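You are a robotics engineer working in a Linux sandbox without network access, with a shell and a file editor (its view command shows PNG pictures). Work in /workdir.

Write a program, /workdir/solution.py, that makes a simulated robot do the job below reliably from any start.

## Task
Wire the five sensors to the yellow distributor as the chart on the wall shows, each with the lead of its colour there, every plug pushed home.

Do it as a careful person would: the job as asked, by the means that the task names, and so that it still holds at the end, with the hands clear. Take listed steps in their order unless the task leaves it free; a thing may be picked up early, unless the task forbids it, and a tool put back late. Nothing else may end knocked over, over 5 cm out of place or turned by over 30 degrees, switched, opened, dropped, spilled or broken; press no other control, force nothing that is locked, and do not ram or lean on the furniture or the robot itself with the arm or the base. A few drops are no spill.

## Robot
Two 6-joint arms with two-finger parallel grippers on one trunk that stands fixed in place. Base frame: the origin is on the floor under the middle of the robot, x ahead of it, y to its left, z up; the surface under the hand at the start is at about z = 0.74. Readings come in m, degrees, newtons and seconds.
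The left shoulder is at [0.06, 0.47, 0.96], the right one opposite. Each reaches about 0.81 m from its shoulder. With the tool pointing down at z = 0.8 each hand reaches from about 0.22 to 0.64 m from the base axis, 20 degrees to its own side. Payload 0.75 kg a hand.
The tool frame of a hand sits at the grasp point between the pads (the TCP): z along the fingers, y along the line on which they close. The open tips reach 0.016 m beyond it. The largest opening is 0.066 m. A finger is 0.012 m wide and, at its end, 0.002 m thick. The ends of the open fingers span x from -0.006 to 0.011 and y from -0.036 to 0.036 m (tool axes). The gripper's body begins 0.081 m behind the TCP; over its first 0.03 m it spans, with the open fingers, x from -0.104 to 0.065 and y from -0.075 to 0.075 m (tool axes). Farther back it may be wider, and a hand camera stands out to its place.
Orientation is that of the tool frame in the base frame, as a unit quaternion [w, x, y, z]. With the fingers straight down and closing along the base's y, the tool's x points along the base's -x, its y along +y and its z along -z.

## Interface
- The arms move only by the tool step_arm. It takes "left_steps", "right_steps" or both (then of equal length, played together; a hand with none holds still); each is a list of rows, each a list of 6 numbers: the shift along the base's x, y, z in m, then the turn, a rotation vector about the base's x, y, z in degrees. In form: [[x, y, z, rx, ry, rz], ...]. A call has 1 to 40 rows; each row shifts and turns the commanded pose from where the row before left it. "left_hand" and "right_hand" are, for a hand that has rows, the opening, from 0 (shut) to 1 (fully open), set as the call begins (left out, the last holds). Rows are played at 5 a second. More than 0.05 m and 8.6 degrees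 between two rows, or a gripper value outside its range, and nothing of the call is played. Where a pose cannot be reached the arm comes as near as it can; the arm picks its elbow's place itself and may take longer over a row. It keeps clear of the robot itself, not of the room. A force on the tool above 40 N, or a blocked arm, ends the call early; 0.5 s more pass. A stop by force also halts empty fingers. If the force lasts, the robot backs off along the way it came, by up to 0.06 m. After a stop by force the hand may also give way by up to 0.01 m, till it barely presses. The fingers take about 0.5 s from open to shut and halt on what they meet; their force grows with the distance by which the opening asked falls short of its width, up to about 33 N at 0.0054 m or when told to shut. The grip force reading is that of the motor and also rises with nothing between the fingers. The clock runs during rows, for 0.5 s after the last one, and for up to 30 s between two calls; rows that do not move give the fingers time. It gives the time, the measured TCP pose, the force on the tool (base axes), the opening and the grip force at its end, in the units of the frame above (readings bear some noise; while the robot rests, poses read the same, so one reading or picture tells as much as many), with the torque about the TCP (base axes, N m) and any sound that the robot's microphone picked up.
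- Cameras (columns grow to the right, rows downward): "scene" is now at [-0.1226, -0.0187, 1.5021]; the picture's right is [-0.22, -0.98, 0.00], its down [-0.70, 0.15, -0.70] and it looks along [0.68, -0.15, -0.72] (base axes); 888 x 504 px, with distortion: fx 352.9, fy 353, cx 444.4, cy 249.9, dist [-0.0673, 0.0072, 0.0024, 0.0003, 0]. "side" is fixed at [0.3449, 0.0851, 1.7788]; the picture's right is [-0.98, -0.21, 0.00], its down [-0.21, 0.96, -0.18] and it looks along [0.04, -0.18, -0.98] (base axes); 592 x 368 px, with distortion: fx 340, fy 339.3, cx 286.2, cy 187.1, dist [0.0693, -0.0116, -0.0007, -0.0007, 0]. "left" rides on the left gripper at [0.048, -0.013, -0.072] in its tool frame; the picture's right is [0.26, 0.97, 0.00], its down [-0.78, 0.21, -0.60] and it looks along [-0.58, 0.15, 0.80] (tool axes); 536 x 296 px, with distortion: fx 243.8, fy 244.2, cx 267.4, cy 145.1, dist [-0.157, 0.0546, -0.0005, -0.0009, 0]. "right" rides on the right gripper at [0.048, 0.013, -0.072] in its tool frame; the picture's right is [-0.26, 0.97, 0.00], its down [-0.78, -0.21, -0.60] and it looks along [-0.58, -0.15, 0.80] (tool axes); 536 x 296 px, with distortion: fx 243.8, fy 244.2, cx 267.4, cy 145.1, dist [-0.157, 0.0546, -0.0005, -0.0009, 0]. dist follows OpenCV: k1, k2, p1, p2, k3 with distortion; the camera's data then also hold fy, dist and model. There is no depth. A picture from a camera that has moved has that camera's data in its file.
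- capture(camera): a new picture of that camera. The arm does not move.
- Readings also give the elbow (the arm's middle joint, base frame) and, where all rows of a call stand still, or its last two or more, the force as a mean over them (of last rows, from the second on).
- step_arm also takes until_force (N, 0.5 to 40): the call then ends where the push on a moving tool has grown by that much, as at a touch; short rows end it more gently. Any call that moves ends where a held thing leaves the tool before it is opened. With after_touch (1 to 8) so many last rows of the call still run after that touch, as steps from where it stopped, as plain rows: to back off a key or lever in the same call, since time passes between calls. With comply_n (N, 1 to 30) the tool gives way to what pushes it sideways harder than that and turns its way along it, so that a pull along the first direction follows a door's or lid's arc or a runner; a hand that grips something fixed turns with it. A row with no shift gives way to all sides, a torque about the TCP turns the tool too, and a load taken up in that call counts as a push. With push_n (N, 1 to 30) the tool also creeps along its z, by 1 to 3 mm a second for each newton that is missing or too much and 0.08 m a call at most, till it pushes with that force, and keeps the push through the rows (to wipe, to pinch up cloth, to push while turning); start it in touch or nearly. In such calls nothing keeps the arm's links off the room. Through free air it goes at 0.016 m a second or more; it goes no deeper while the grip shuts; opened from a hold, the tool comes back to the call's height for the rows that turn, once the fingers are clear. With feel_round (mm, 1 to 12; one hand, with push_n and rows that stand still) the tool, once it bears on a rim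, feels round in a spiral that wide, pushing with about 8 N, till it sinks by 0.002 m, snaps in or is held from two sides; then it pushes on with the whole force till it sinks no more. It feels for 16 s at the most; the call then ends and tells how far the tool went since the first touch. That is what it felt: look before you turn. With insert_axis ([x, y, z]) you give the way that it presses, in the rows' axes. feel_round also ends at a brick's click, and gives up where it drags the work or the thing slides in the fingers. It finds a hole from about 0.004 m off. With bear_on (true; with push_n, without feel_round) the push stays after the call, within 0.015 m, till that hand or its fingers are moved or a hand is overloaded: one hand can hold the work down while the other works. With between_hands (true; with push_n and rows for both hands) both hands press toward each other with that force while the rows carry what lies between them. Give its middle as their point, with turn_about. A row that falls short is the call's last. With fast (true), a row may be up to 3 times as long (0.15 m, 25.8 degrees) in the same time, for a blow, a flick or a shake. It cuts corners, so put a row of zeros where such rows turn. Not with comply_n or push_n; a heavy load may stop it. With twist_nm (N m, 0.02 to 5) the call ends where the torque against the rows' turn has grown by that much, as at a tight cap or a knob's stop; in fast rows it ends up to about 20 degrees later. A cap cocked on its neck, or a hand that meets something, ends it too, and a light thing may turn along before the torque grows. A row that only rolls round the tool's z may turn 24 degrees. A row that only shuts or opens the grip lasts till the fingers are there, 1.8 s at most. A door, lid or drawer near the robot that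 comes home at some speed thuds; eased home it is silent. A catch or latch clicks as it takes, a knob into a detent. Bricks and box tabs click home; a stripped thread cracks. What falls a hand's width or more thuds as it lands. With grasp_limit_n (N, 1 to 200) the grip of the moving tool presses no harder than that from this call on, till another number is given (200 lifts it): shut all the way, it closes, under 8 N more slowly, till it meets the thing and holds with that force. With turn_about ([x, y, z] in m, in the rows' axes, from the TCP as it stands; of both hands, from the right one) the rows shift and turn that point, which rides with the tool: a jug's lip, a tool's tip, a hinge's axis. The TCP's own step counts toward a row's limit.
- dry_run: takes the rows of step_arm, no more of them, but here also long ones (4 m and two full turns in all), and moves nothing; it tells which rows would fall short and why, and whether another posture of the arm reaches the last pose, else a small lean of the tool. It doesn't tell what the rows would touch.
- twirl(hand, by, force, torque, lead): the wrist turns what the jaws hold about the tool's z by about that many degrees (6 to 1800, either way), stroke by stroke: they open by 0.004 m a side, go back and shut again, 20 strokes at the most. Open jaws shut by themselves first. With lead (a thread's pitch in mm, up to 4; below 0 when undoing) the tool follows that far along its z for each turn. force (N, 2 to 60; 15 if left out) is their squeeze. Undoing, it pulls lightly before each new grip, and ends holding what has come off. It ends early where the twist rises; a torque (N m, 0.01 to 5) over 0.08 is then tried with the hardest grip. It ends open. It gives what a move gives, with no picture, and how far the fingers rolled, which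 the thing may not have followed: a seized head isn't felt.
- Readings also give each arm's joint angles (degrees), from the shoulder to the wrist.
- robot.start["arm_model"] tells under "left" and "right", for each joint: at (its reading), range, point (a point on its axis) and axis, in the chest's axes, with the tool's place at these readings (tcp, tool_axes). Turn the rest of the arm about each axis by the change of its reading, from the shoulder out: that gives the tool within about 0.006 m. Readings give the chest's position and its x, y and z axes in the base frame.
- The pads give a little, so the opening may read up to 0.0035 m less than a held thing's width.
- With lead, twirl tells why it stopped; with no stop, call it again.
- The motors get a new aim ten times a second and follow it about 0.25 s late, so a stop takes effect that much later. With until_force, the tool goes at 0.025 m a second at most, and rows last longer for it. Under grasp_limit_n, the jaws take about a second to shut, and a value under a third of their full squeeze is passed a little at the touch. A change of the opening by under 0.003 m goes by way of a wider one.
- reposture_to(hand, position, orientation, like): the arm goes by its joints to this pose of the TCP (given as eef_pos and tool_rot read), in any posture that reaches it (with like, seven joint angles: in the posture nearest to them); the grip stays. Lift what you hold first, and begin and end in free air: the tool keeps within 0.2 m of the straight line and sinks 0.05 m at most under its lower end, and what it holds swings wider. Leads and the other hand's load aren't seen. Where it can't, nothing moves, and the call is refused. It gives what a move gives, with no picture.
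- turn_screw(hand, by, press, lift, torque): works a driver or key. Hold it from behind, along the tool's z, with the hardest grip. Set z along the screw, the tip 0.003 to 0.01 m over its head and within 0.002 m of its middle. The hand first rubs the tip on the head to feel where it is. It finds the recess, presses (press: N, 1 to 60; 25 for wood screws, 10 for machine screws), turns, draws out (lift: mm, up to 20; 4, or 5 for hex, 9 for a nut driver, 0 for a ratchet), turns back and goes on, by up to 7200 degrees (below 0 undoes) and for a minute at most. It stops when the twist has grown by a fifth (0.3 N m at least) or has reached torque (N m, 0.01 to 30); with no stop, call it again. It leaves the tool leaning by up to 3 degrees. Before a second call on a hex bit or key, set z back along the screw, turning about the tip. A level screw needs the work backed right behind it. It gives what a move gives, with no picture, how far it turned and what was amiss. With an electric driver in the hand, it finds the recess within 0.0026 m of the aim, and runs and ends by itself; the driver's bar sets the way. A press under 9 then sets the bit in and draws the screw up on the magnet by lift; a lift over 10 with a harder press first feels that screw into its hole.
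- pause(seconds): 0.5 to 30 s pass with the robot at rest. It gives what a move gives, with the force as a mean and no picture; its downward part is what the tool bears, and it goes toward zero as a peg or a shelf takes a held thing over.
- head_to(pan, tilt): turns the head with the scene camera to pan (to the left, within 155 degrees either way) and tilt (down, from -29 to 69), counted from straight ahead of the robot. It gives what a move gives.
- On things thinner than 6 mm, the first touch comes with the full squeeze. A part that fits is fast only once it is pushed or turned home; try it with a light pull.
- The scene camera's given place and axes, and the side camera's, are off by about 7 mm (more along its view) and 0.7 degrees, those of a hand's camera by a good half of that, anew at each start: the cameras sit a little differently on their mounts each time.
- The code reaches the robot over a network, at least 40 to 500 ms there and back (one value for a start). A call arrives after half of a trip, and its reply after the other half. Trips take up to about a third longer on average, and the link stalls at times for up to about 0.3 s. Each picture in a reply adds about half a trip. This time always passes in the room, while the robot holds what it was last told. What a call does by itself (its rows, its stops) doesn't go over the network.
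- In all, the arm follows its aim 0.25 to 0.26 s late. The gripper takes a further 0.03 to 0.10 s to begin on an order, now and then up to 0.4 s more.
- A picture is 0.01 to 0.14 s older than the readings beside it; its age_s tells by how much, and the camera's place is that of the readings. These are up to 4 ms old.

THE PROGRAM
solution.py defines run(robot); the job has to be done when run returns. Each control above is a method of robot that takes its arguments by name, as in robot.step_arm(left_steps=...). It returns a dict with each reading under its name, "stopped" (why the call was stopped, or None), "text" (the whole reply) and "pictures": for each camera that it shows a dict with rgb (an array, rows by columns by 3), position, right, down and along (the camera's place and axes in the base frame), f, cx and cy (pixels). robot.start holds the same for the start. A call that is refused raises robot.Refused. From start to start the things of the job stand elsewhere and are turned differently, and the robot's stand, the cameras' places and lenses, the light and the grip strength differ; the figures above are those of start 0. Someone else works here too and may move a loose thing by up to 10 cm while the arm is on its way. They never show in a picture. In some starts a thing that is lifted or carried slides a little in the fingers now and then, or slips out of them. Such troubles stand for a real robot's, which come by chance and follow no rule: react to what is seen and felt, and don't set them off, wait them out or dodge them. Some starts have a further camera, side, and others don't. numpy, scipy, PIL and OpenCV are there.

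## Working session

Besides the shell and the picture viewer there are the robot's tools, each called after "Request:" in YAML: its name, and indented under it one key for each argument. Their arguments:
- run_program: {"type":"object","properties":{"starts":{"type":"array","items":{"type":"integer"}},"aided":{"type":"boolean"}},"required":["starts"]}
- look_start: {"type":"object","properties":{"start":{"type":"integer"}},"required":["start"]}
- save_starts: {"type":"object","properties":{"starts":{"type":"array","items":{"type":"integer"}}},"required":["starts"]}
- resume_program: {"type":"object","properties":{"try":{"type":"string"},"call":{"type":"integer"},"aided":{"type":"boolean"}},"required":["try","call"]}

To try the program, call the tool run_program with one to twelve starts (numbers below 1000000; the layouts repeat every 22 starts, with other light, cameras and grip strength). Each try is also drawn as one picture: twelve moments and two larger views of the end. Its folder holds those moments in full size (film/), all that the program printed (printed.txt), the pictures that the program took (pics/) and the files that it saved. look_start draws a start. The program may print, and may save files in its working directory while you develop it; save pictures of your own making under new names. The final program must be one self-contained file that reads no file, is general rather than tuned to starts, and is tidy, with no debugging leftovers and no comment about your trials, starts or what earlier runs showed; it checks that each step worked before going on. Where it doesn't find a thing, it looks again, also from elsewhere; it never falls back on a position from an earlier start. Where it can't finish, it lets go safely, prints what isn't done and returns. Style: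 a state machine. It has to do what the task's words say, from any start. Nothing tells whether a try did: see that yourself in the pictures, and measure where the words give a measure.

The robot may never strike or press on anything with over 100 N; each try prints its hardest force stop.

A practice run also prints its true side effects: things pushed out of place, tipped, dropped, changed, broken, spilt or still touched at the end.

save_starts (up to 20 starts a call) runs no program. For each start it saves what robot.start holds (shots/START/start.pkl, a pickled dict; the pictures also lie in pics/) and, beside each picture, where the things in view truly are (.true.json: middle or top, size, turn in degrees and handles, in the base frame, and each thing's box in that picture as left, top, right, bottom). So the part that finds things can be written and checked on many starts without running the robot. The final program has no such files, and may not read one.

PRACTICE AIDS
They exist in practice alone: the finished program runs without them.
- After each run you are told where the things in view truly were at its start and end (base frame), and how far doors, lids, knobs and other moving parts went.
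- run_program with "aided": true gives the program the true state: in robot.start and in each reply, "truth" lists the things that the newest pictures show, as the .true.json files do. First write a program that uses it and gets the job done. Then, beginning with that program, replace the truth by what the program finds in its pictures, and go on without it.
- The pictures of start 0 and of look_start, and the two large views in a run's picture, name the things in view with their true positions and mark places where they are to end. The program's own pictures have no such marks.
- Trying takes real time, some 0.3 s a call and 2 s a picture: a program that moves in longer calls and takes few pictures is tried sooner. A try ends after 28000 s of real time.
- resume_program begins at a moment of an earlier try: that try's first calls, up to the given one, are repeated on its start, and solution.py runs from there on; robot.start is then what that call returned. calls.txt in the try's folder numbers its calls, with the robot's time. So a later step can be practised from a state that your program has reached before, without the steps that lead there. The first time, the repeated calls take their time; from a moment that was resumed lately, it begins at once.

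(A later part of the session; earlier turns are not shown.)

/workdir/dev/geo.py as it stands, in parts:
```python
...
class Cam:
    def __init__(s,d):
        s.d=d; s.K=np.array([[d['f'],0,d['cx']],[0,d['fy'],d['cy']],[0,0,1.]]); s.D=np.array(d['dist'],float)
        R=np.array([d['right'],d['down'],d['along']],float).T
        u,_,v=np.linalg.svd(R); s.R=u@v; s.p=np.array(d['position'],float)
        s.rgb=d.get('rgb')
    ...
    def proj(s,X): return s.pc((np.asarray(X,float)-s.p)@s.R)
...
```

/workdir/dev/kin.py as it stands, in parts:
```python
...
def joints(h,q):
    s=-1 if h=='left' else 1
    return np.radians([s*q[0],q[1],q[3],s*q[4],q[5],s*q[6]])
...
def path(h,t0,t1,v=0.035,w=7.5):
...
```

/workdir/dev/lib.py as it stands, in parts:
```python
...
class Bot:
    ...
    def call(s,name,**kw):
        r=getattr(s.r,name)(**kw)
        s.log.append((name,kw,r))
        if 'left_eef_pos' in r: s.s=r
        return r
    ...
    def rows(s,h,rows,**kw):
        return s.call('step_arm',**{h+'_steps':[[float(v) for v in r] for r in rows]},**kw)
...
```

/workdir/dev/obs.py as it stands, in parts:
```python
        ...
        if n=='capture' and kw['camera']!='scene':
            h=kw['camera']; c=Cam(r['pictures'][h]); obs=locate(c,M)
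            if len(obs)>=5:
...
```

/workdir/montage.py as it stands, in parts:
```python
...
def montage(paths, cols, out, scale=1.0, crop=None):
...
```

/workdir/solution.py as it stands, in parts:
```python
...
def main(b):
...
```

View /workdir/tmp/a.png

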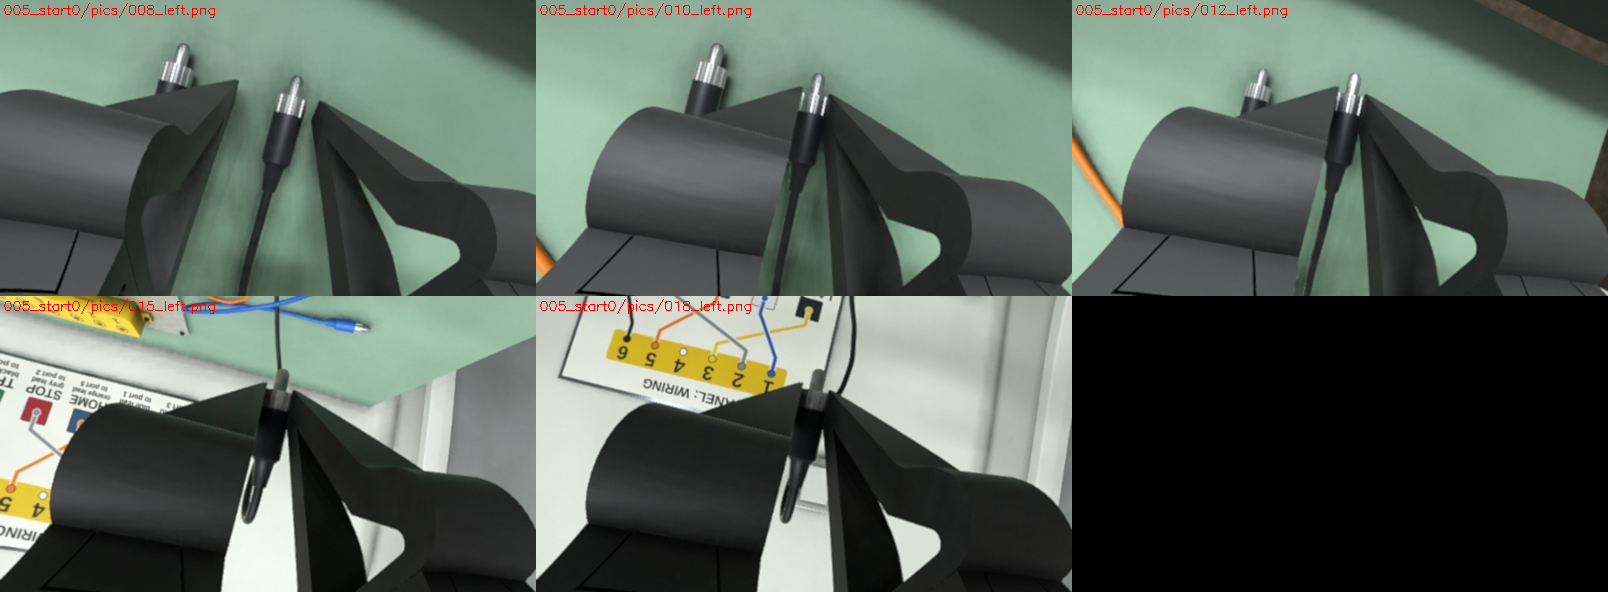

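```bash
cd /workdir; export OMP_NUM_THREADS=1 OPENBLAS_NUM_THREADS=1; cat > tmp/f.py <<'E'
import sys; sys.path.insert(0,'dev'); sys.path.insert(0,'.')
from geo import *; import kin; from montage import montage
L=pickle.load(open('runs/004_start0/log.pkl','rb'))
s=None; ims=[]
for i,(n,k,r) in enumerate(L):
    if 'left_eef_pos' in r: s=r
    if n=='capture' and k['camera'] in('left','right'):
        h=k['camera']; print(i,h,s[h+'_width'],end='; ')
L=pickle.load(open('runs/006_start1/log.pkl','rb'))
for h in('left','right'):
    A=np.array([r['pictures'][h]['rgb'] for n,k,r in L if n=='capture' and k['camera']==h])
    m=np.percentile(A,85,axis=0).astype(np.uint8); ims.append(m[...,::-1].copy())
for im in ims:
    for x in range(0,536,50): cv2.line(im,(x,0),(x,5),(0,0,255)); cv2.putText(im,str(x),(x,15),0,.3,(0,0,255))
    for y in range(0,296,50): cv2.line(im,(0,y),(5,y),(0,0,255)); cv2.putText(im,str(y),(6,y),0,.3,(0,0,255))
montage(ims,2,'tmp/a.png',1.4)
E
python tmp/f.py; cat dev/obs.py | head -20
```

```text
60 right 0.066; 62 right 0.066; 64 right 0.066; 66 right 0.066; 68 right 0.066; 70 right 0.066; 72 right 0.066; 74 right 0.066; 76 right 0.066; 78 right 0.066; 80 right 0.066; 82 right 0.066; 84 right 0.066; 87 left 0.066; 89 left 0.066; 91 left 0.066; 93 left 0.066; 95 left 0.066; 97 left 0.066; 99 left 0.066; 101 left 0.066; 104 left 0.066; 106 left 0.0399; 108 left 0.0202; 110 left 0.0119; 112 left 0.0; import sys; sys.path.insert(0,'/workdir/dev')
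from ba import *
import kin
MOD=np.array([[0.116,0.08-0.032*i,0.772] for i in range(6)]+[[0,0.128-0.064*i,z] for i,z in enumerate([0.781,0.775,0.769,0.773,0.771])])
if __name__=='__main__':
  out={}
  for st,C in ((0,(0.374,-0.075)),(1,(0.325,-0.095)),(18,(0.365,0.0))):
    L=pickle.load(open(f'runs/006_start{st}/log.pkl','rb')); M=MOD+[*C,0]; last=None; res=[]
    for n,kw,r in L:
        if n=='step_arm': last=r
        if n=='capture' and kw['camera']!='scene':
            h=kw['camera']; c=Cam(r['pictures'][h]); obs=locate(c,M)
            if len(obs)>=5:
                e=np.linalg.norm(c.proj(M[list(obs)])-np.array(list(obs.values())),axis=1)
                c.rgb=None; c.d=None
                if e.max()<1: res.append((h,kin.joints(h,last[h+'_joint angles']),c,obs,last[h+'_contact_force']))
    print(st,len(res)); out[st]=(C,res)
  pickle.dump(out,open('tmp/obs.pkl','wb'))
```

View /workdir/tmp/a.png

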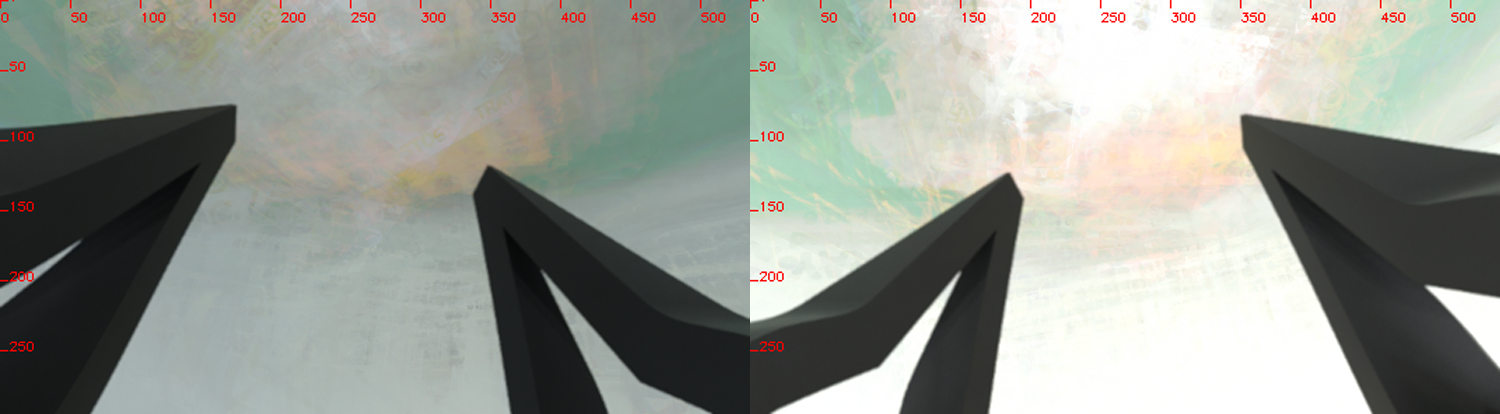

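```bash
cd /workdir; export OMP_NUM_THREADS=1 OPENBLAS_NUM_THREADS=1; cat > tmp/f.py <<'E'
import sys; sys.path.insert(0,'dev'); sys.path.insert(0,'.')
from geo import *; import kin; from montage import montage
L=pickle.load(open('runs/004_start0/log.pkl','rb'))
s=None; ims=[]
# finger hull in tool axes: x, outward distance from the pad, z
H=[np.array([[-.007,0,.017],[.008,0,.017],[-.007,.003,.017],[.008,.003,.017],[-.016,0,-.05],[.019,0,-.05],[-.016,.036,-.04],[.019,.03,-.04]]),
   np.array([[-.02,0,-.036],[.021,0,-.036],[-.02,.058,-.036],[.021,.058,-.036],[-.02,0,-.06],[.021,0,-.06],[-.02,.06,-.06],[.021,.06,-.06]])]
for i,(n,k,r) in enumerate(L):
    if 'left_eef_pos' in r: s=r
    if i in (104,106,108,110):
        h='left'; c=Cam(r['pictures'][h]); q=s[h+'_tool_rot']; R=Rot.from_quat([*q[1:],q[0]]).as_matrix(); p=np.array(s[h+'_eef_pos'])
        im=cv2.convertScaleAbs(c.rgb[...,::-1].copy(),alpha=1.5)
        for sg in(1,-1):
          for P in H:
            Q=P.copy(); Q[:,1]=sg*(Q[:,1]+s[h+'_width']/2)
            for a in range(8):
              for b in range(a):
                X=p+(Q[a]+(Q[b]-Q[a])*np.linspace(0,1,30)[:,None])@R.T; Pc=(X-c.p)@c.R; ok=np.hypot(Pc[:,0],Pc[:,1])<1.6*Pc[:,2]
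                if ok.sum()>1 and (np.abs(P[a]-P[b])>0.0045).sum()<=3: cv2.polylines(im,[c.proj(X[ok]).astype(np.int32)],False,(0,0,255),1)
        ims.append(im)
montage(ims,2,'tmp/a.png',1.2)
ims=[]
for st,x in((0,.376),(1,.322),(18,.373)):
    L=pickle.load(open(f'runs/006_start{st}/log.pkl','rb'))
    c=[Cam(r['pictures']['scene']) for n,k,r in L if n=='capture' and k['camera']=='scene'][0]
    y={0:-.098,1:-.088,18:.01}[st]
    Z,Y=np.meshgrid(np.arange(1.12,0.74,-.001),np.arange(y+.26,y-.26,-.001),indexing='ij')
    uv=c.proj(np.stack([Z*0+x+.213,Y,Z],-1)).astype(np.float32); ims.append(cv2.remap(c.rgb,uv[...,0],uv[...,1],cv2.INTER_CUBIC)[...,::-1].copy())
montage(ims,3,'tmp/b.png',1)
E
python tmp/f.py
```

```text
(no output)
```

View /workdir/tmp/a.png

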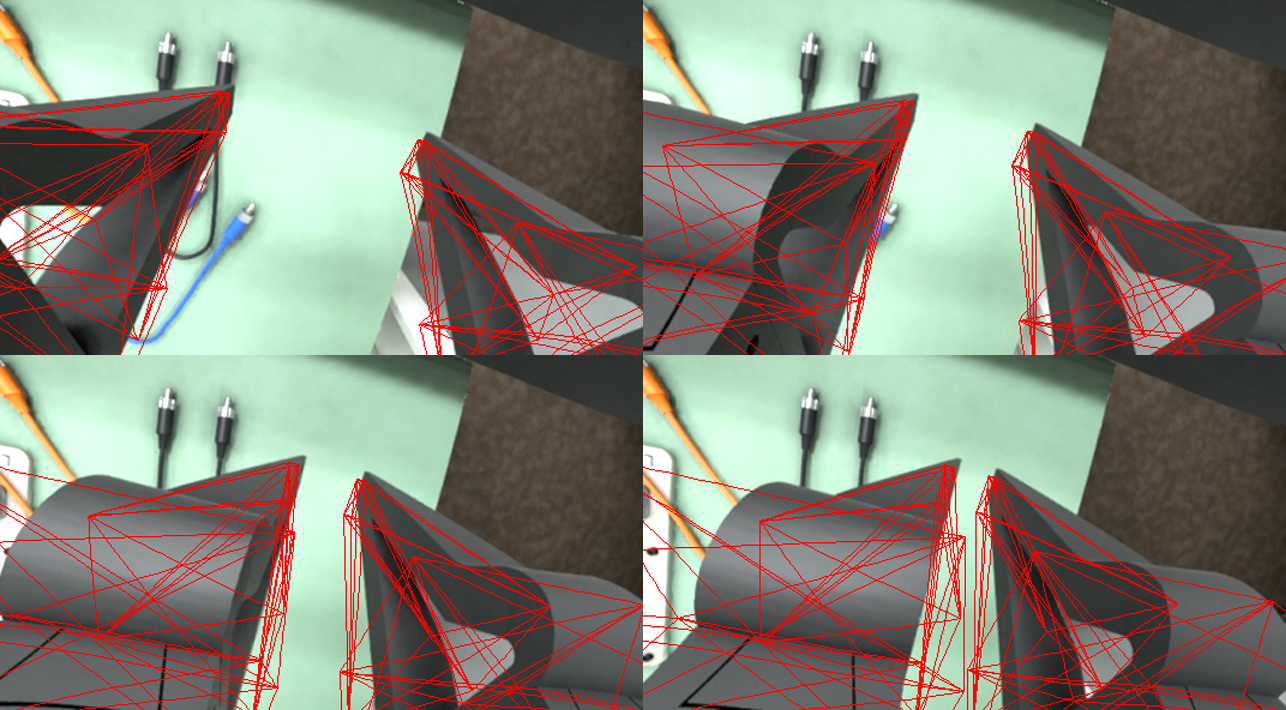

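View /workdir/tmp/b.png

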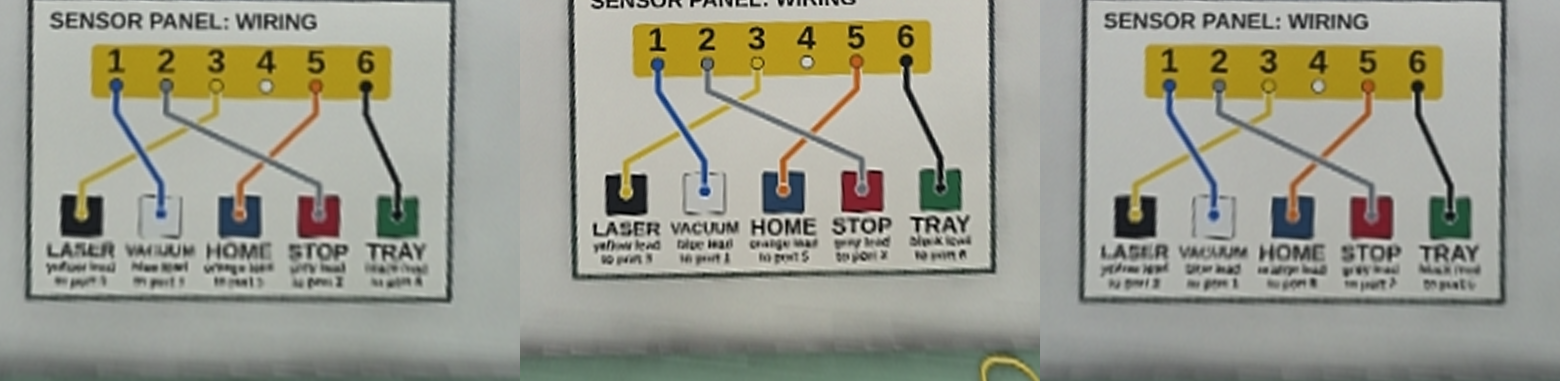

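```bash
mkdir -p /workdir/src; cd /workdir; cat > src/1_geometry.py <<'E'
"""Wires the five sensors to the distributor as the chart on the wall shows.

The robot surveys the table, reads the chart and calibrates both arms on the
sockets.  A state machine then takes one plug after the other: find it, lay it
where it can be gripped at a slant, grip it, carry it over, push it home and
check that it holds.  Lengths are in metres and angles in radians.
"""
from dataclasses import dataclass, field
from itertools import permutations

import cv2
import numpy as np
from scipy.spatial.transform import Rotation

SIDES = ("left", "right")
UP = np.array([0.0, 0.0, 1.0])
TABLE_Z = 0.74

# The arm: yaw, shoulder, elbow, roll, pitch and twist joints.
SHOULDER = {"left": np.array([0.06, 0.47, 0.96]), "right": np.array([0.06, -0.47, 0.96])}
UPPER_ARM = np.array([0.0596, 0.0, 0.3])
FOREARM = 0.3
HAND = 0.1998
JOINT_MIN = np.radians([-150, -95, 32, -150, 16, -168])
JOINT_MAX = np.radians([150, 65, 165, 150, 118, 168])
FULL_OPENING = 0.066

# The panel, from the socket of its middle sensor: six ports, then five sensors, each from left to right.
PORTS = range(6)
SENSORS = range(6, 11)
SOCKETS = np.array([[0.116, 0.08 - 0.032 * i, 0.772] for i in range(6)]
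                   + [[0.0, 0.128 - 0.064 * i, z] for i, z in enumerate([0.782, 0.776, 0.770, 0.774, 0.772])])


class Setback(Exception):
    """A step did not work; the state machine recovers and tries again."""


def unit(v):
    return v / np.linalg.norm(v, axis=-1, keepdims=True)


def length(v):
    return np.linalg.norm(v, axis=-1)


def heading(angle):
    return np.stack([np.cos(angle), np.sin(angle), np.zeros_like(angle)], -1)


def grid(*axes):
    """All combinations of the values, as rows."""
    return np.stack(np.meshgrid(*axes, indexing="ij"), -1).reshape(-1, len(axes))


def plane_rotation(angle, i, j):
    m = np.zeros(np.shape(angle) + (3, 3))
    m[..., 3 - i - j, 3 - i - j] = 1
    m[..., i, i] = m[..., j, j] = np.cos(angle)
    m[..., j, i] = np.sin(angle)
    m[..., i, j] = -m[..., j, i]
    return m


def rot_y(angle):
    return plane_rotation(angle, 2, 0)


def rot_z(angle):
    return plane_rotation(angle, 0, 1)


def turned(axes, v):
    return (axes @ np.asarray(v)[..., None])[..., 0]


def transposed(axes):
    return np.swapaxes(axes, -1, -2)


def tool_axes(azimuth, tilt):
    """Fingers leaning from straight down toward the azimuth; a positive tilt puts the hand's camera low."""
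    return rot_z(azimuth) @ rot_y(-np.asarray(tilt)) @ np.diag([-1.0, 1.0, -1.0])


def forward(side, joints):
    """The TCP, the tool's axes and the elbow at these joint angles."""
    yaw, shoulder, elbow, roll, pitch, twist = np.moveaxis(joints, -1, 0)
    upper = rot_z(yaw) @ rot_y(shoulder)
    fore = upper @ rot_y(elbow)
    axes = fore @ rot_z(roll) @ rot_y(pitch) @ rot_z(twist)
    elbow_at = SHOULDER[side] + upper @ UPPER_ARM
    return elbow_at + FOREARM * fore[..., 2] + HAND * axes[..., 2], axes, elbow_at


def arm_joints(offset, link):
    """Yaw, shoulder and elbow that put the end of a link, fixed to the forearm, at this offset from the shoulder."""
    with np.errstate(invalid="ignore"):
        radius = np.sqrt(offset[..., 0] ** 2 + offset[..., 1] ** 2 - link[..., 1] ** 2)
        upper, lower = length(UPPER_ARM), np.hypot(link[..., 0], link[..., 2])
        bend = np.arccos((radius ** 2 + offset[..., 2] ** 2 - upper ** 2 - lower ** 2) / (2 * upper * lower))
    crank = np.arctan2(UPPER_ARM[0], UPPER_ARM[2])
    yaw = np.arctan2(offset[..., 1], offset[..., 0]) - np.arctan2(link[..., 1], radius)
    rise = np.arctan2(radius, offset[..., 2]) - np.arctan2(lower * np.sin(bend), upper + lower * np.cos(bend))
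    return np.stack([yaw, rise - crank, bend + crank - np.arctan2(link[..., 0], link[..., 2])], -1)


def inverse(side, tcp, axes):
    """Joint angles for a pose of the tool; NaN where it is out of reach."""
    arm = arm_joints(tcp - HAND * axes[..., 2] - SHOULDER[side], FOREARM * UP)
    m = transposed(rot_z(arm[..., 0]) @ rot_y(arm[..., 1] + arm[..., 2])) @ axes
    wrist = [np.arctan2(m[..., 1, 2], m[..., 0, 2]), np.arccos(np.clip(m[..., 2, 2], -1, 1)),
             np.arctan2(m[..., 2, 1], -m[..., 2, 0])]
    return np.concatenate([arm, np.stack(wrist, -1)], -1)


def joint_room(joints):
    """How far the nearest joint is from the end of its useful range; negative when out of reach."""
    return np.nan_to_num(np.minimum(joints - JOINT_MIN, JOINT_MAX - joints).min(-1), nan=-1.0)


def sweep(side, start, goal, count=60):
    """Joint angles on a way where the wrist turns evenly and the TCP, if it can, keeps to a straight line."""
    share = np.linspace(0, 1, count)[:, None]
    way = start + share * (goal - start)
    first, last = forward(side, start)[0], forward(side, goal)[0]
    link = FOREARM * UP + HAND * (rot_z(way[:, 3]) @ rot_y(way[:, 4]))[..., 2]
    arm = arm_joints(first + share * (last - first) - SHOULDER[side], link)
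    if np.isfinite(arm).all() and arm[:, 2].min() > min(start[2], goal[2], JOINT_MIN[2]) - 0.1:
        way[:, :3] = arm
    return way


def rows_between(tcp, axes):
    turns = Rotation.from_matrix(axes[1:] @ transposed(axes[:-1])).as_rotvec(degrees=True)
    return np.hstack([np.diff(tcp, axis=0), turns])


def rows_along(side, way, stride):
    """Rows for step_arm that follow a way of joint angles in even strides."""
    fine = rows_between(*forward(side, way)[:2])
    effort = np.max([length(fine[:, :3]) / stride, length(fine[:, 3:]) / 7.5,
                     np.abs(np.diff(way, axis=0)).max(-1) / 0.17], axis=0)
    done = np.concatenate([[0], np.cumsum(effort + 1e-9)])
    marks = np.linspace(0, done[-1], int(done[-1]) + 2)
    return rows_between(*forward(side, np.stack([np.interp(marks, done, q) for q in way.T], -1))[:2])


def hand_spheres(side, opening):
    """Spheres (x, y, z, radius in tool axes) that cover the hand, without its fingertips."""
    half = opening / 2
    mirrored = [(0, half + 0.005, -0.004, 0.008), (0, half + 0.010, -0.020, 0.013), (0, half + 0.018, -0.042, 0.019),
                (0, half + 0.042, -0.052, 0.019), (0, half + 0.02, -0.068, 0.02)]
    mirrored += [(x, y, -0.096, 0.017) for x in (-0.016, 0.016) for y in (0.012, 0.036, 0.060)]
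    mirrored += [(-0.088, 0.01, -0.108, 0.017), (-0.085, 0.01, -0.125, 0.017)]
    camera_y = -0.013 if side == "left" else 0.013
    single = [(0.048, camera_y, -0.074, 0.019), (0.042, camera_y, -0.098, 0.019), (-0.055, 0, -0.115, 0.022),
              (0, 0, -0.135, 0.04), (0, 0, -0.17, 0.038), (0, 0, -HAND, 0.04)]
    return np.array(mirrored + [(x, -y, z, r) for x, y, z, r in mirrored] + single)


def arm_spheres(side, joints, opening):
    """Centres and radii of spheres that cover the hand and the forearm."""
    tcp, axes, elbow = forward(side, joints)
    hand = hand_spheres(side, opening)
    wrist = (tcp - HAND * axes[..., 2])[..., None, :]
    forearm = wrist + np.linspace(0.2, 1, 5)[:, None] * (elbow[..., None, :] - wrist)
    centres = np.concatenate([tcp[..., None, :] + hand[:, :3] @ transposed(axes), forearm], -2)
    return centres, np.concatenate([hand[:, 3], np.full(5, 0.04)])


class View:
    """A picture together with the place and the lens of its camera."""

    def __init__(self, picture):
        self.image = np.asarray(picture["rgb"], np.float32)
        self.position = np.array(picture["position"], float)
        axes = np.array([picture["right"], picture["down"], picture["along"]], float).T
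        self.axes = Rotation.from_matrix(axes).as_matrix()
        self.focal = np.array([picture["f"], picture.get("fy", picture["f"])])
        self.centre = np.array([picture["cx"], picture["cy"]])
        self.distortion = np.array(picture.get("dist", np.zeros(5)), float)
        self.visible = np.zeros(self.image.shape[:2], np.float32)
        self.visible[1:-1, 1:-1] = 1

    def pixels(self, points):
        local = (points - self.position) @ self.axes
        depth = np.maximum(local[..., 2], 0.5 * np.hypot(local[..., 0], local[..., 1]) + 1e-9)
        x, y = local[..., 0] / depth, local[..., 1] / depth
        k1, k2, p1, p2, _ = self.distortion
        r2 = x * x + y * y
        gain = 1 + r2 * (k1 + k2 * r2) + 2 * p1 * y + 2 * p2 * x
        return np.stack([x * gain + p2 * r2, y * gain + p1 * r2], -1) * self.focal + self.centre

    def sample(self, points, layer=None):
        """The picture's colours, or the values of another layer of its size, where these points are seen."""
        layer = self.image if layer is None else layer
        pixels = self.pixels(points).astype(np.float32)
        flat = pixels.reshape(-1, 2)
        padded = np.concatenate([flat, np.zeros((-len(flat) % 1024, 2), np.float32)]).reshape(-1, 1024, 2)
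        values = cv2.remap(layer, padded, None, cv2.INTER_LINEAR).reshape((-1,) + layer.shape[2:])
        return values[:len(flat)].reshape(pixels.shape[:-1] + layer.shape[2:])

    def sees(self, points):
        return self.sample(points, self.visible) > 0.99

    def rays(self, points):
        """Directions to the points, in the camera's axes."""
        return unit((points - self.position) @ self.axes)


def level_grid(low, high, z, step):
    """Points of a level rectangle, as an array of x by y by 3."""
    xs, ys = np.arange(low[0], high[0], step), np.arange(low[1], high[1], step)
    return grid(xs, ys, [z]).reshape(len(xs), len(ys), 3)
E
cat > src/2_survey.py <<'E'


# ---------------------------------------------------------------- the room and the chart

# The leads' colours, relative to white paper.
LEAD_COLOURS = {"yellow": (0.95, 0.84, 0.25), "blue": (0.15, 0.42, 0.90), "orange": (1.0, 0.55, 0.20),
                "grey": (0.58, 0.60, 0.64), "black": (0.14, 0.14, 0.15)}


def yellow_bars(colours, points, step, least_width):
    """Middle and long direction of every solid yellow bar in a rectified picture."""
    red, green, blue = np.moveaxis(colours, -1, 0)
    mask = (np.minimum(red, green) > 1.7 * blue + 15) & (green > 0.66 * red) & (green < 1.12 * red)
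    disc = cv2.getStructuringElement(cv2.MORPH_ELLIPSE, (int(least_width / step) | 1,) * 2)
    outlines = cv2.findContours(mask.astype(np.uint8), cv2.RETR_EXTERNAL, cv2.CHAIN_APPROX_NONE)[0]
    filled = cv2.drawContours(np.zeros(mask.shape, np.uint8), outlines, -1, 1, -1)
    solid = cv2.morphologyEx(cv2.morphologyEx(filled, cv2.MORPH_CLOSE, disc), cv2.MORPH_OPEN, disc)
    count, labels = cv2.connectedComponents(solid)
    bars = []
    for label in range(1, count):
        bar = points[labels == label]
        spread, directions = np.linalg.eigh(np.cov(bar.T))
        along = directions[:, 2] * np.sign(directions[1, 2])
        bars.append((bar.mean(0), along * np.sqrt(12 * spread[2])))
    return bars


def find_distributor(view):
    """Middle and long side of the distributor's top, or None."""
    points = level_grid((0.22, -0.6), (0.72, 0.6), SOCKETS[0, 2] - 0.006, 0.002)
    bars = [bar for bar in yellow_bars(view.sample(points), points, 0.002, 0.022) if 0.16 < length(bar[1]) < 0.25]
    return min(bars, key=lambda bar: bar[0][0], default=None)


def find_table(view, panel_at):
    """Lower and upper corner of the green table top."""
    points = level_grid((0.15, panel_at[1] - 0.8), (panel_at[0] + 0.4, panel_at[1] + 0.8), TABLE_Z, 0.004)
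    red, green, blue = np.moveaxis(view.sample(points), -1, 0)
    mask = ((green > 1.1 * red + 2) & (green > 1.05 * blue + 2)).astype(np.uint8)
    mask = cv2.morphologyEx(mask, cv2.MORPH_OPEN, np.ones((3, 3)))
    across, along = mask.sum(1), mask.sum(0)
    xs, ys = points[across > 0.4 * across.max(), 0, 0], points[0, along > 0.3 * along.max(), 1]
    return np.array([xs.min(), ys.min()]), np.array([xs.max(), ys.max()])


def read_chart(view, wall_x, middle_y):
    """The wiring as {colour: (sensor, port)}, from the colours of the lines where they meet each symbol."""
    ys, zs = np.arange(middle_y - 0.35, middle_y + 0.35, 0.002), np.arange(0.85, 1.3, 0.002)
    points = grid([wall_x], ys, zs).reshape(len(ys), len(zs), 3)
    bars = [bar for bar in yellow_bars(view.sample(points), points, 0.002, 0.026) if 0.25 < length(bar[1]) < 0.35]
    if len(bars) != 1:
        return None
    middle, along = bars[0]
    left, down = along, np.cross(along, [1.0, 0.0, 0.0])

    def patch(across, below):
        spots = grid(across, below)
        colours = view.sample(middle + spots[:, :1] * left + spots[:, 1:] * down)
        return colours.reshape(len(across), len(below), 3).mean(1)

    paper = np.median(patch(np.linspace(-0.6, 0.6, 60), [0.11]), axis=0)

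    def stub(across, below):
        profile = patch(across + np.linspace(-0.035, 0.035, 21), below) / paper
        return profile[length(profile - 1).argmax()]

    stubs = [stub(0.42 - 0.168 * i, np.linspace(0.10, 0.125, 4)) for i in range(6)]
    stubs += [stub(0.53 - 0.265 * i, np.linspace(0.375, 0.395, 4)) for i in range(5)]
    inks = 1 - np.array(list(LEAD_COLOURS.values()))
    marks = 1 - np.array(stubs)
    strength = np.clip(marks @ inks.T / length(inks) ** 2, 0.75, 1.1)
    misfit = length(marks[:, None] - strength[..., None] * inks) ** 2
    gain = length(marks)[:, None] ** 2 - misfit
    colours = range(len(inks))
    ports = max(permutations(PORTS, len(inks)), key=lambda order: gain[order, colours].sum())
    sensors = max(permutations(SENSORS), key=lambda order: gain[order, colours].sum())
    if max(misfit[ports, colours].max(), misfit[sensors, colours].max()) > 0.12:
        return None
    return dict(zip(LEAD_COLOURS, zip(sensors, ports)))


# ---------------------------------------------------------------- sockets and calibration

RING_PATTERN = np.linspace(0.0006, 0.0074, 8)[:, None, None] * heading(np.arange(14) * np.pi / 7)


def ring_score(view, centres):
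    """How much the picture round each level point looks like rings about a dark hole, from 0 to 1."""
    colours = view.sample(centres[..., None, None, :] + RING_PATTERN)
    rings = colours.mean(-2)
    weights = length(RING_PATTERN[:, 0]) / length(RING_PATTERN[:, 0]).sum()
    between = ((rings - (weights @ rings)[..., None, :]) ** 2).sum(-1) @ weights
    within = ((colours - rings[..., None, :]) ** 2).sum(-1).mean(-1) @ weights
    brightness = rings.max(-1)
    return between / (between + within + 30) * (brightness[..., :2].mean(-1) < brightness[..., 3:7].mean(-1) - 3)


def centre_rings(view, centres, steps=(0.0008, 0.0004, 0.0002, 0.0001)):
    """Moves each point to the middle of the ring under it; gives the points and their scores."""
    index = np.arange(len(centres))
    for step in steps:
        trials = centres[:, None] + step * grid([-1, 0, 1], [-1, 0, 1], [0])
        scores = ring_score(view, trials)
        best = scores.argmax(1)
        centres, score = trials[index, best], scores[index, best]
    return centres, score * view.sees(centres[:, None] + RING_PATTERN[-1]).all(1)


def find_rings(view, sockets):
    """Rays to everything near the panel that looks like a socket."""
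    points = level_grid(sockets.min(0) - 0.07, sockets.max(0) + 0.06, sockets[:, 2].mean(), 0.001)
    brightness = np.log(view.sample(points).max(-1) + 20)
    hole = (cv2.GaussianBlur(brightness, (0, 0), 3.5) - cv2.GaussianBlur(brightness, (0, 0), 1.3)) * view.sees(points)
    peaks = (hole == cv2.dilate(hole, np.ones((7, 7)))) & (hole > 0.02)
    if not peaks.any():
        return np.zeros((0, 3))
    centres, scores = centre_rings(view, points[peaks][np.argsort(-hole[peaks])[:200]])
    best = np.argsort(-scores)[:20]
    return view.rays(centres[best[scores[best] > 0.4]])


def match_rings(seen, expected, distances):
    """Pairs (ring, socket) under the small shift, turn and scaling of the picture that explains most rings."""
    ahead = unit(expected.mean(0))
    right = unit(np.cross([0.0, 1.0, 0.0], ahead))

    def flat(rays):
        return (rays @ right + 1j * (rays @ np.cross(ahead, right))) / (rays @ ahead)

    rings, sockets = flat(seen), flat(expected)
    ring, socket = np.nonzero(np.abs(rings[:, None] - sockets) < 0.3)
    a, b = np.nonzero((ring[:, None] < ring) & (np.abs(sockets[socket][:, None] - sockets[socket]) > 0.2))
    scale = (rings[ring[a]] - rings[ring[b]]) / (sockets[socket[a]] - sockets[socket[b]])
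    shift = rings[ring[a]] - scale * sockets[socket[a]]
    likely = (np.abs(scale - 1) < 0.25) & (np.abs(shift) < 0.24)
    if not likely.any():
        return []
    scale, shift = scale[likely], shift[likely]
    gaps = np.abs((scale[:, None] * sockets + shift[:, None])[..., None] - rings) * distances[:, None]
    best = (np.maximum(1 - (gaps.min(-1) / 0.008) ** 2, 0).sum(1) - 3 * np.abs(shift)).argmax()
    return [(gaps[best, k].argmin(), k) for k in range(len(sockets)) if gaps[best, k].min() < 0.007]


@dataclass
class Sighting:
    """The rings seen in one picture of a hand's camera, with the readings at that moment."""
    side: str
    joints: np.ndarray
    mount: tuple
    rays: np.ndarray
    pairs: list = field(default_factory=list)


class Calibration:
    """The panel's place, and for each arm the errors of its joint readings and of its camera's mount."""

    ARM_SPREAD = np.array([0.02, 0.015, 0.015, 0.05, 0.05, 0.05] + [0.007] * 3 + [0.004, 0.004, 0.006])
    SPREAD = np.concatenate([[0.03, 0.03, 0.001, 0.04], ARM_SPREAD, ARM_SPREAD])

    def __init__(self, panel_at, panel_yaw):
        self.guess = np.concatenate([panel_at[:2], [0.0, panel_yaw], np.zeros(24)])
        self.values = self.guess.copy()
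        self.sightings = []

    @staticmethod
    def arm_errors(side, values):
        return values[4:16] if side == "left" else values[16:]

    def joint_errors(self, side):
        return self.arm_errors(side, self.values)[:6]

    def from_panel(self, points, values=None):
        values = self.values if values is None else values
        return values[:3] + points @ rot_z(values[3]).T

    def to_panel(self, points):
        return (points - self.values[:3]) @ rot_z(self.values[3])

    def camera(self, side, joints, mount, values=None):
        """True place and axes of a hand's camera, from the joint readings and its stated mount."""
        errors = self.arm_errors(side, self.values if values is None else values)
        tcp, axes, _ = forward(side, joints + errors[:6])
        place, turn = mount
        return (tcp + turned(axes, place + turn @ errors[9:]),
                axes @ turn @ Rotation.from_rotvec(errors[6:9]).as_matrix())

    def expected(self, sighting, values=None):
        place, axes = self.camera(sighting.side, sighting.joints, sighting.mount, values)
        local = (self.from_panel(SOCKETS, values) - place) @ axes
        return unit(local), length(local)

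    def misses(self, sightings, values):
        """By how much each ray passes its socket, in metres."""
        misses = []
        for sighting in sightings:
            rings, sockets = np.transpose(sighting.pairs)
            rays, distances = self.expected(sighting, values)
            misses.append((sighting.rays[rings] - rays[sockets]) * distances[sockets, None])
        return np.concatenate(misses)

    def solve(self, tolerances):
        sightings = [sighting for sighting in self.sightings if sighting.pairs]
        for tolerance in tolerances if sightings else ():
            miss = self.misses(sightings, self.values)
            slopes = np.stack([self.misses(sightings, self.values + 1e-4 * step) - miss
                               for step in np.diag(self.SPREAD)], -1).reshape(miss.size, -1) / 1e-4
            weights = np.repeat(1 / (1 + (length(miss) / tolerance) ** 2) ** 2, 3) / 0.0005 ** 2
            normal = slopes.T @ (weights[:, None] * slopes) + np.eye(len(self.values))
            pull = slopes.T @ (weights * miss.ravel()) + (self.values - self.guess) / self.SPREAD
            self.values = self.values - self.SPREAD * np.linalg.solve(normal, pull)

    def add(self, sighting):
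        """Takes one more picture into account, and matches all pictures anew under the better estimate."""
        self.sightings.append(sighting)
        for each in self.sightings:
            pairs = match_rings(each.rays, *self.expected(each)) if len(each.rays) >= 5 else []
            sensors = sum(socket in SENSORS for _, socket in pairs)
            each.pairs = pairs if len(pairs) >= 5 and 0 < sensors < len(pairs) else []
        self.solve([0.05, 0.02, 0.006, 0.003, 0.0015, 0.0015])

    def agreeing(self, side):
        """How many pictures of this arm agree with the estimate."""
        return sum(np.median(length(self.misses([sighting], self.values))) < 0.001
                   for sighting in self.sightings if sighting.side == side and sighting.pairs)
E
cat > build.py <<'E'
import glob,sys
src=''.join(open(f).read() for f in sorted(glob.glob('/workdir/src/[0-9]*.py')))
open('/workdir/dev/main.py','w').write(src)
if len(sys.argv)>1:
    extra='' if sys.argv[1]=='final' else ''.join('\n\n'+open(f'/workdir/dev/{a}.py').read() for a in sys.argv[1:])
    open('/workdir/solution.py','w').write(src+extra)
E
python build.py; cat > tmp/t1.py <<'E'
import sys,pickle,time; sys.path.insert(0,'dev')
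from main import *
import kin
np.set_printoptions(precision=2,suppress=True,linewidth=170)
rng=np.random.default_rng(0)
for st in (0,1,18):
    L=pickle.load(open(f'runs/006_start{st}/log.pkl','rb')); S=[]
    for n,k,r in L:
        if 'left_eef_pos' in r: s=r
        if n=='capture':
            h=k['camera']; v=View(r['pictures'][h])
            if h=='scene':
                m,a=find_distributor(v); yaw=np.arctan2(-a[0],a[1]); P=m-0.116*heading(yaw); lo,hi=find_table(v,P)
                print(st,P*1e3,np.degrees(yaw),length(a),(lo-P[:2])*1e3,(hi-P[:2])*1e3,read_chart(v,hi[0],P[1])); cal=Calibration(P,yaw)
            else:
                q=kin.joints(h,s[h+'_joint angles']); p=np.array(s[h+'_eef_pos']); w=s[h+'_tool_rot']; R=Rotation.from_quat([*w[1:],w[0]]).as_matrix()
                t=time.time(); S.append(Sighting(h,q,(R.T@(v.position-p),R.T@v.axes),find_rings(v,cal.from_panel(SOCKETS))))
    print([len(x.rays) for x in S],time.time()-t, np.std([x.mount[0] for x in S[:30]],axis=0)*1e3, np.degrees(Rotation.from_matrix([x.mount[1]@S[0].mount[1].T for x in S[:30]]).as_rotvec()).std(0))
    for rep in range(5):
        cal=Calibration(P,yaw); t=time.time()
        idx=list(rng.choice(30,7,replace=False))+list(30+rng.choice(30,7,replace=False)) if rep else range(0,60,2)
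        for i in idx: cal.add(S[i])
        ag=cal.agreeing('left'),cal.agreeing('right'); t=time.time()-t
        for x in S: x.pairs=match_rings(x.rays,*cal.expected(x)) if len(x.rays)>=5 else []
        e=length(cal.misses([x for x in S if x.pairs],cal.values))*1e3
        print(ag,'%.1fs'%t,cal.values[:3]*1e3,np.degrees(cal.values[3]).round(2),np.percentile(e,[50,90,97]),np.degrees(cal.values[[7,8,9,19,20,21]]),cal.values[[13,14,15,25,26,27]]*1e3)
E
export OMP_NUM_THREADS=1 OPENBLAS_NUM_THREADS=1; python tmp/t1.py
```

```text
0 [354.37 -75.64 766.  ] 0.02839710472395178 0.20219212546482573 [-136.37 -484.  ] [235.63 496.  ] {'yellow': (6, 2), 'blue': (7, 0), 'orange': (8, 4), 'grey': (9, 1), 'black': (10, 5)}
[14, 8, 20, 20, 12, 20, 20, 15, 20, 16, 15, 15, 14, 13, 20, 19, 10, 20, 20, 20, 17, 18, 20, 20, 19, 17, 20, 20, 20, 18, 20, 20, 20, 20, 15, 15, 15, 20, 10, 20, 20, 20, 16, 15, 19, 19, 19, 14, 20, 20, 20, 20, 16, 19, 16, 20, 19, 10, 19, 17] 0.10817408561706543 [0.46 0.52 0.28] [0.09 0.08 0.08]
(np.int64(11), np.int64(14)) 6.4s [378.68 -97.82   0.03] -1.28 [0.62 1.91 5.08] [-0.72 -4.42  0.39 -0.06 -0.82 -1.28] [-1.    4.2   1.32  0.33  2.56 -0.17]
(np.int64(4), np.int64(7)) 1.4s [377.83 -98.    -0.35] -0.68 [1.02 3.85 9.49] [-0.75 -5.1  -0.24 -0.16 -0.69 -1.65] [-4.09  7.91 -2.21 -0.18  1.63  0.35]
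(np.int64(6), np.int64(7)) 1.6s [377.55 -98.02   0.33] -1.0 [0.71 3.18 4.84] [-0.32 -4.6  -0.42 -0.15 -0.85 -1.21] [-1.14  3.53  1.61 -0.13  3.84 -0.47]
(np.int64(6), np.int64(6)) 1.3s [381.41 -96.99  -1.11] -1.46 [0.88 2.85 5.22] [-0.35 -4.95  0.22 -0.12 -0.72 -1.26] [-1.16  3.8   3.74  1.74  1.65 -0.17]
(np.int64(5), np.int64(7)) 1.6s [373.4  -93.78   0.13] -0.35 [0.84 3.02 4.57] [-0.67 -4.86 -0.7  -0.13 -0.52 -1.28] [-2.22  4.07 -3.    0.07  3.74 -1.17]
1 [320.61 -97.94 766.  ] 1.0353069208073598 0.2110057955531574 [ -90.61 -504.  ] [237.39 508.  ] {'yellow': (6, 2), 'blue': (7, 0), 'orange': (8, 4), 'grey': (9, 1), 'black': (10, 5)}
[16, 20, 16, 20, 20, 20, 20, 16, 19, 20, 19, 15, 12, 20, 20, 20, 19, 19, 20, 20, 20, 20, 20, 20, 20, 20, 19, 20, 20, 16, 18, 19, 20, 20, 20, 19, 20, 17, 19, 18, 20, 20, 20, 20, 20, 20, 17, 14, 20, 20, 13, 20, 20, 20, 20, 20, 20, 20, 15, 15] 0.11947107315063477 [0.8  0.47 0.28] [0.13 0.14 0.19]
(np.int64(11), np.int64(14)) 6.2s [325.86 -88.09  -2.03] 0.07 [0.61 1.45 2.29] [-1.93 -0.57 -2.3   3.21 -1.54  1.86] [ 2.98 -2.6  10.76 -0.73 -3.87  3.61]
(np.int64(6), np.int64(6)) 1.5s [324.66 -87.43   0.23] 0.1 [0.81 1.69 2.32] [-1.8  -0.68 -2.51  3.29 -1.26  1.87] [ 3.75 -0.88  8.66 -0.81 -1.31  1.53]
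(np.int64(7), np.int64(7)) 1.5s [323.22 -85.11  -1.7 ] 0.14 [0.73 2.35 3.36] [-2.17 -0.8  -2.14  3.3  -1.69  2.07] [ 3.44 -1.97  7.34 -0.07 -4.08  3.81]
(np.int64(6), np.int64(6)) 1.4s [323.99 -86.58   0.18] 0.05 [0.71 1.92 3.98] [-1.99 -0.18 -2.18  3.27 -1.46  1.94] [ 4.58 -1.91  8.65  0.26 -2.38  3.26]
(np.int64(5), np.int64(7)) 1.4s [325.38 -86.94  -1.89] 0.12 [0.72 1.57 2.92] [-1.91 -0.44 -2.37  3.17 -1.52  1.97] [ 3.95 -2.85  9.92 -0.7  -2.66  3.9 ]
18 [350.47  19.3  766.  ] -0.6365143860069669 0.20325558274889124 [-128.47 -484.  ] [231.53 496.  ] {'yellow': (6, 2), 'blue': (7, 0), 'orange': (8, 4), 'grey': (9, 1), 'black': (10, 5)}
[13, 17, 9, 20, 20, 19, 14, 20, 20, 20, 18, 20, 15, 14, 20, 20, 18, 20, 16, 20, 20, 13, 20, 19, 17, 20, 20, 16, 20, 20, 14, 19, 17, 20, 14, 18, 20, 14, 17, 15, 20, 12, 20, 20, 20, 17, 20, 18, 14, 20, 19, 18, 20, 15, 17, 19, 16, 20, 20, 20] 0.11096692085266113 [0.43 0.56 0.41] [0.15 0.1  0.12]
(np.int64(13), np.int64(15)) 5.8s [371.67   8.21   0.07] -0.07 [0.54 1.01 1.45] [ 0.72 -1.03  2.79 -1.41 -0.6   5.04] [-1.17 -0.25  1.7  -3.15 -2.03  0.5 ]
(np.int64(7), np.int64(7)) 1.5s [372.73   9.5    0.54] 0.13 [0.62 1.78 2.53] [ 0.78 -1.    2.7  -1.39 -0.74  4.89] [-0.92  0.25  0.83 -1.48 -0.    0.06]
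(np.int64(7), np.int64(7)) 1.6s [370.6    9.6    0.07] 0.21 [0.6  1.31 1.73] [ 0.63 -0.94  2.7  -1.37 -0.74  5.08] [ 0.3   0.27  1.09 -3.22 -2.02  1.54]
(np.int64(6), np.int64(7)) 1.4s [371.24   8.62  -0.14] 0.12 [0.54 1.26 1.74] [ 0.73 -1.    2.6  -1.26 -0.68  4.97] [-0.3  -0.15  0.78 -2.59 -2.65  1.2 ]
(np.int64(6), np.int64(7)) 1.4s [372.56   7.86  -0.05] 0.27 [0.77 1.99 3.06] [ 0.73 -0.61  2.62 -1.42 -0.47  4.67] [-0.51  1.36 -0.7  -3.9  -2.96  1.53]
```

```bash
cd /workdir; cat > tmp/t2.py <<'E'
import sys,pickle,time; sys.path.insert(0,'dev')
import main
from main import *
import kin
from scipy.optimize import least_squares
np.set_printoptions(precision=2,suppress=True,linewidth=170)
cals=[]
for st in (0,1,18):
    L=pickle.load(open(f'runs/006_start{st}/log.pkl','rb')); S=[]
    for n,k,r in L:
        if 'left_eef_pos' in r: s=r
        if n=='capture':
            h=k['camera']; v=View(r['pictures'][h])
            if h=='scene':
                m,a=find_distributor(v); yaw=np.arctan2(-a[0],a[1]); P=m-0.116*heading(yaw); cal=Calibration(P,yaw)
            else:
                q=kin.joints(h,s[h+'_joint angles']); p,R,_=forward(h,q)
                S.append(Sighting(h,q,(R.T@(v.position-p),R.T@v.axes),find_rings(v,cal.from_panel(SOCKETS)))); S[-1].F=s[h+'_contact_force']
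    for x in S[::3]: cal.add(x)
    cal.sightings=S[:-1]; cal.add(S[-1]); cals.append(cal)
print({k:v for k,v in r['pictures'][h].items() if k!='rgb'})
pickle.dump(cals,open('tmp/cals.pkl','wb'))
E
cat > tmp/t3.py <<'E'
import sys,pickle,time; sys.path.insert(0,'dev')
import main
from main import *
from scipy.optimize import least_squares
np.set_printoptions(precision=2,suppress=True,linewidth=170)
cals=pickle.load(open('tmp/cals.pkl','rb'))
for cal in cals:
    # free pose per picture: which pairs are good, and the shape of the panel
    S=[x for x in cal.sightings if len(x.pairs)>=8]
    M0=cal.from_panel(SOCKETS); C=[cal.camera(x.side,x.joints,x.mount) for x in S]
    M=M0.copy(); W=np.zeros((len(S),6))
    def r1(x,c,w,M):
        a,b=np.transpose(x.pairs); l=(M[b]-c[0]-w[3:])@(Rotation.from_rotvec(w[:3]).as_matrix()@c[1]); return ((x.rays[a]-unit(l))*length(l)[:,None]).ravel()
    def res(v):
        M=v[:33].reshape(11,3); W=v[33:].reshape(-1,6)
        return np.concatenate([r1(x,c,w,M) for x,c,w in zip(S,C,W)]+[(M-M0).ravel()*0.02,10*(M-M0)[[0,5]].ravel(),10*(M-M0)[8,2:]])
    from scipy.sparse import lil_matrix
    v=np.r_[M.ravel(),W.ravel()]
    for sc in (3e-3,1e-3,3e-4,2e-4,2e-4):
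        r0=res(v); J=np.array([(res(v+1e-6*e)-r0)/1e-6 for e in np.eye(len(v))]).T if sc in(3e-3,3e-4) else J
        w=1/(1+(r0/sc)**2); w[-40:]=1; v=v-np.linalg.solve(J.T@(w[:,None]*J),J.T@(w*r0))
    e=length(res(v)[:-40].reshape(-1,3))*1e3; print(np.percentile(e,[50,90,97])); print((cal.to_panel(v[:33].reshape(11,3)).T*1e3))
    W=v[33:].reshape(-1,6); print('pose corr deg',np.degrees(W[:,:3]).std(0),'mm',W[:,3:].std(0)*1e3)
E
export OMP_NUM_THREADS=1 OPENBLAS_NUM_THREADS=1; python tmp/t2.py; python tmp/t3.py
```

```text
Traceback (most recent call last):
  File "/workdir/tmp/t2.py", line 21, in <module>
    print({k:v for k,v in r['pictures'][h].items() if k!='rgb'})
                          ~~~~~~~~~~~~~^^^
KeyError: 'right'
Traceback (most recent call last):
  File "/workdir/tmp/t3.py", line 6, in <module>
    cals=pickle.load(open('tmp/cals.pkl','rb'))
                     ~~~~^^^^^^^^^^^^^^^^^^^^^
FileNotFoundError: [Errno 2] No such file or directory: 'tmp/cals.pkl'
```

```bash
cd /workdir; sed -i "s/^print({k:v.*$/print({k:v for k,v in [r for n,k,r in L if n=='capture'][-1]['pictures'][h].items() if k!='rgb'})/" tmp/t2.py; export OMP_NUM_THREADS=1 OPENBLAS_NUM_THREADS=1; python tmp/t2.py; python tmp/t3.py
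```

```text
{'position': array([ 0.36, -0.11,  0.98]), 'right': array([-0.77,  0.64, -0.  ]), 'down': array([0.51, 0.61, 0.61]), 'along': array([ 0.39,  0.46, -0.79]), 'f': 243.8, 'cx': 267.4, 'cy': 145.1, 'fy': 244.2, 'dist': array([-0.16,  0.05, -0.  , -0.  ,  0.  ]), 'model': 'radial', 'age_s': 0.043}
[0.05 0.12 0.2 ]
[[ 116.    116.01  116.    116.03  116.02  116.     -0.17   -0.05    0.01    0.11    0.16]
 [  80.     47.98   15.99  -16.03  -48.01  -80.    127.89   63.83   -0.15  -64.02 -127.85]
 [ 772.    772.03  772.05  772.04  771.98  772.    781.86  775.9   770.    774.05  772.07]]
pose corr deg [0.17 0.16 0.13] mm [0.66 0.65 0.67]
[0.06 0.15 0.28]
[[ 116.    116.01  115.97  116.01  116.02  116.     -0.13   -0.07    0.06    0.11    0.14]
 [  80.     47.96   15.95  -16.05  -48.07  -80.    127.87   63.86   -0.07  -64.04 -127.9 ]
 [ 772.    772.    772.09  772.09  771.98  772.    782.03  776.02  770.    774.01  772.06]]
pose corr deg [0.17 0.13 0.12] mm [0.62 0.87 0.56]
[0.05 0.11 0.17]
[[ 116.    115.99  115.96  115.95  115.97  116.     -0.16   -0.07    0.05    0.06    0.14]
 [  80.     47.98   15.95  -16.04  -48.03  -80.    127.97   63.82   -0.17  -64.06 -127.97]
 [ 772.    772.04  772.06  772.13  771.95  772.    781.9   775.98  770.    774.11  772.1 ]]
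pose corr deg [0.11 0.1  0.08] mm [0.39 0.62 0.36]
```

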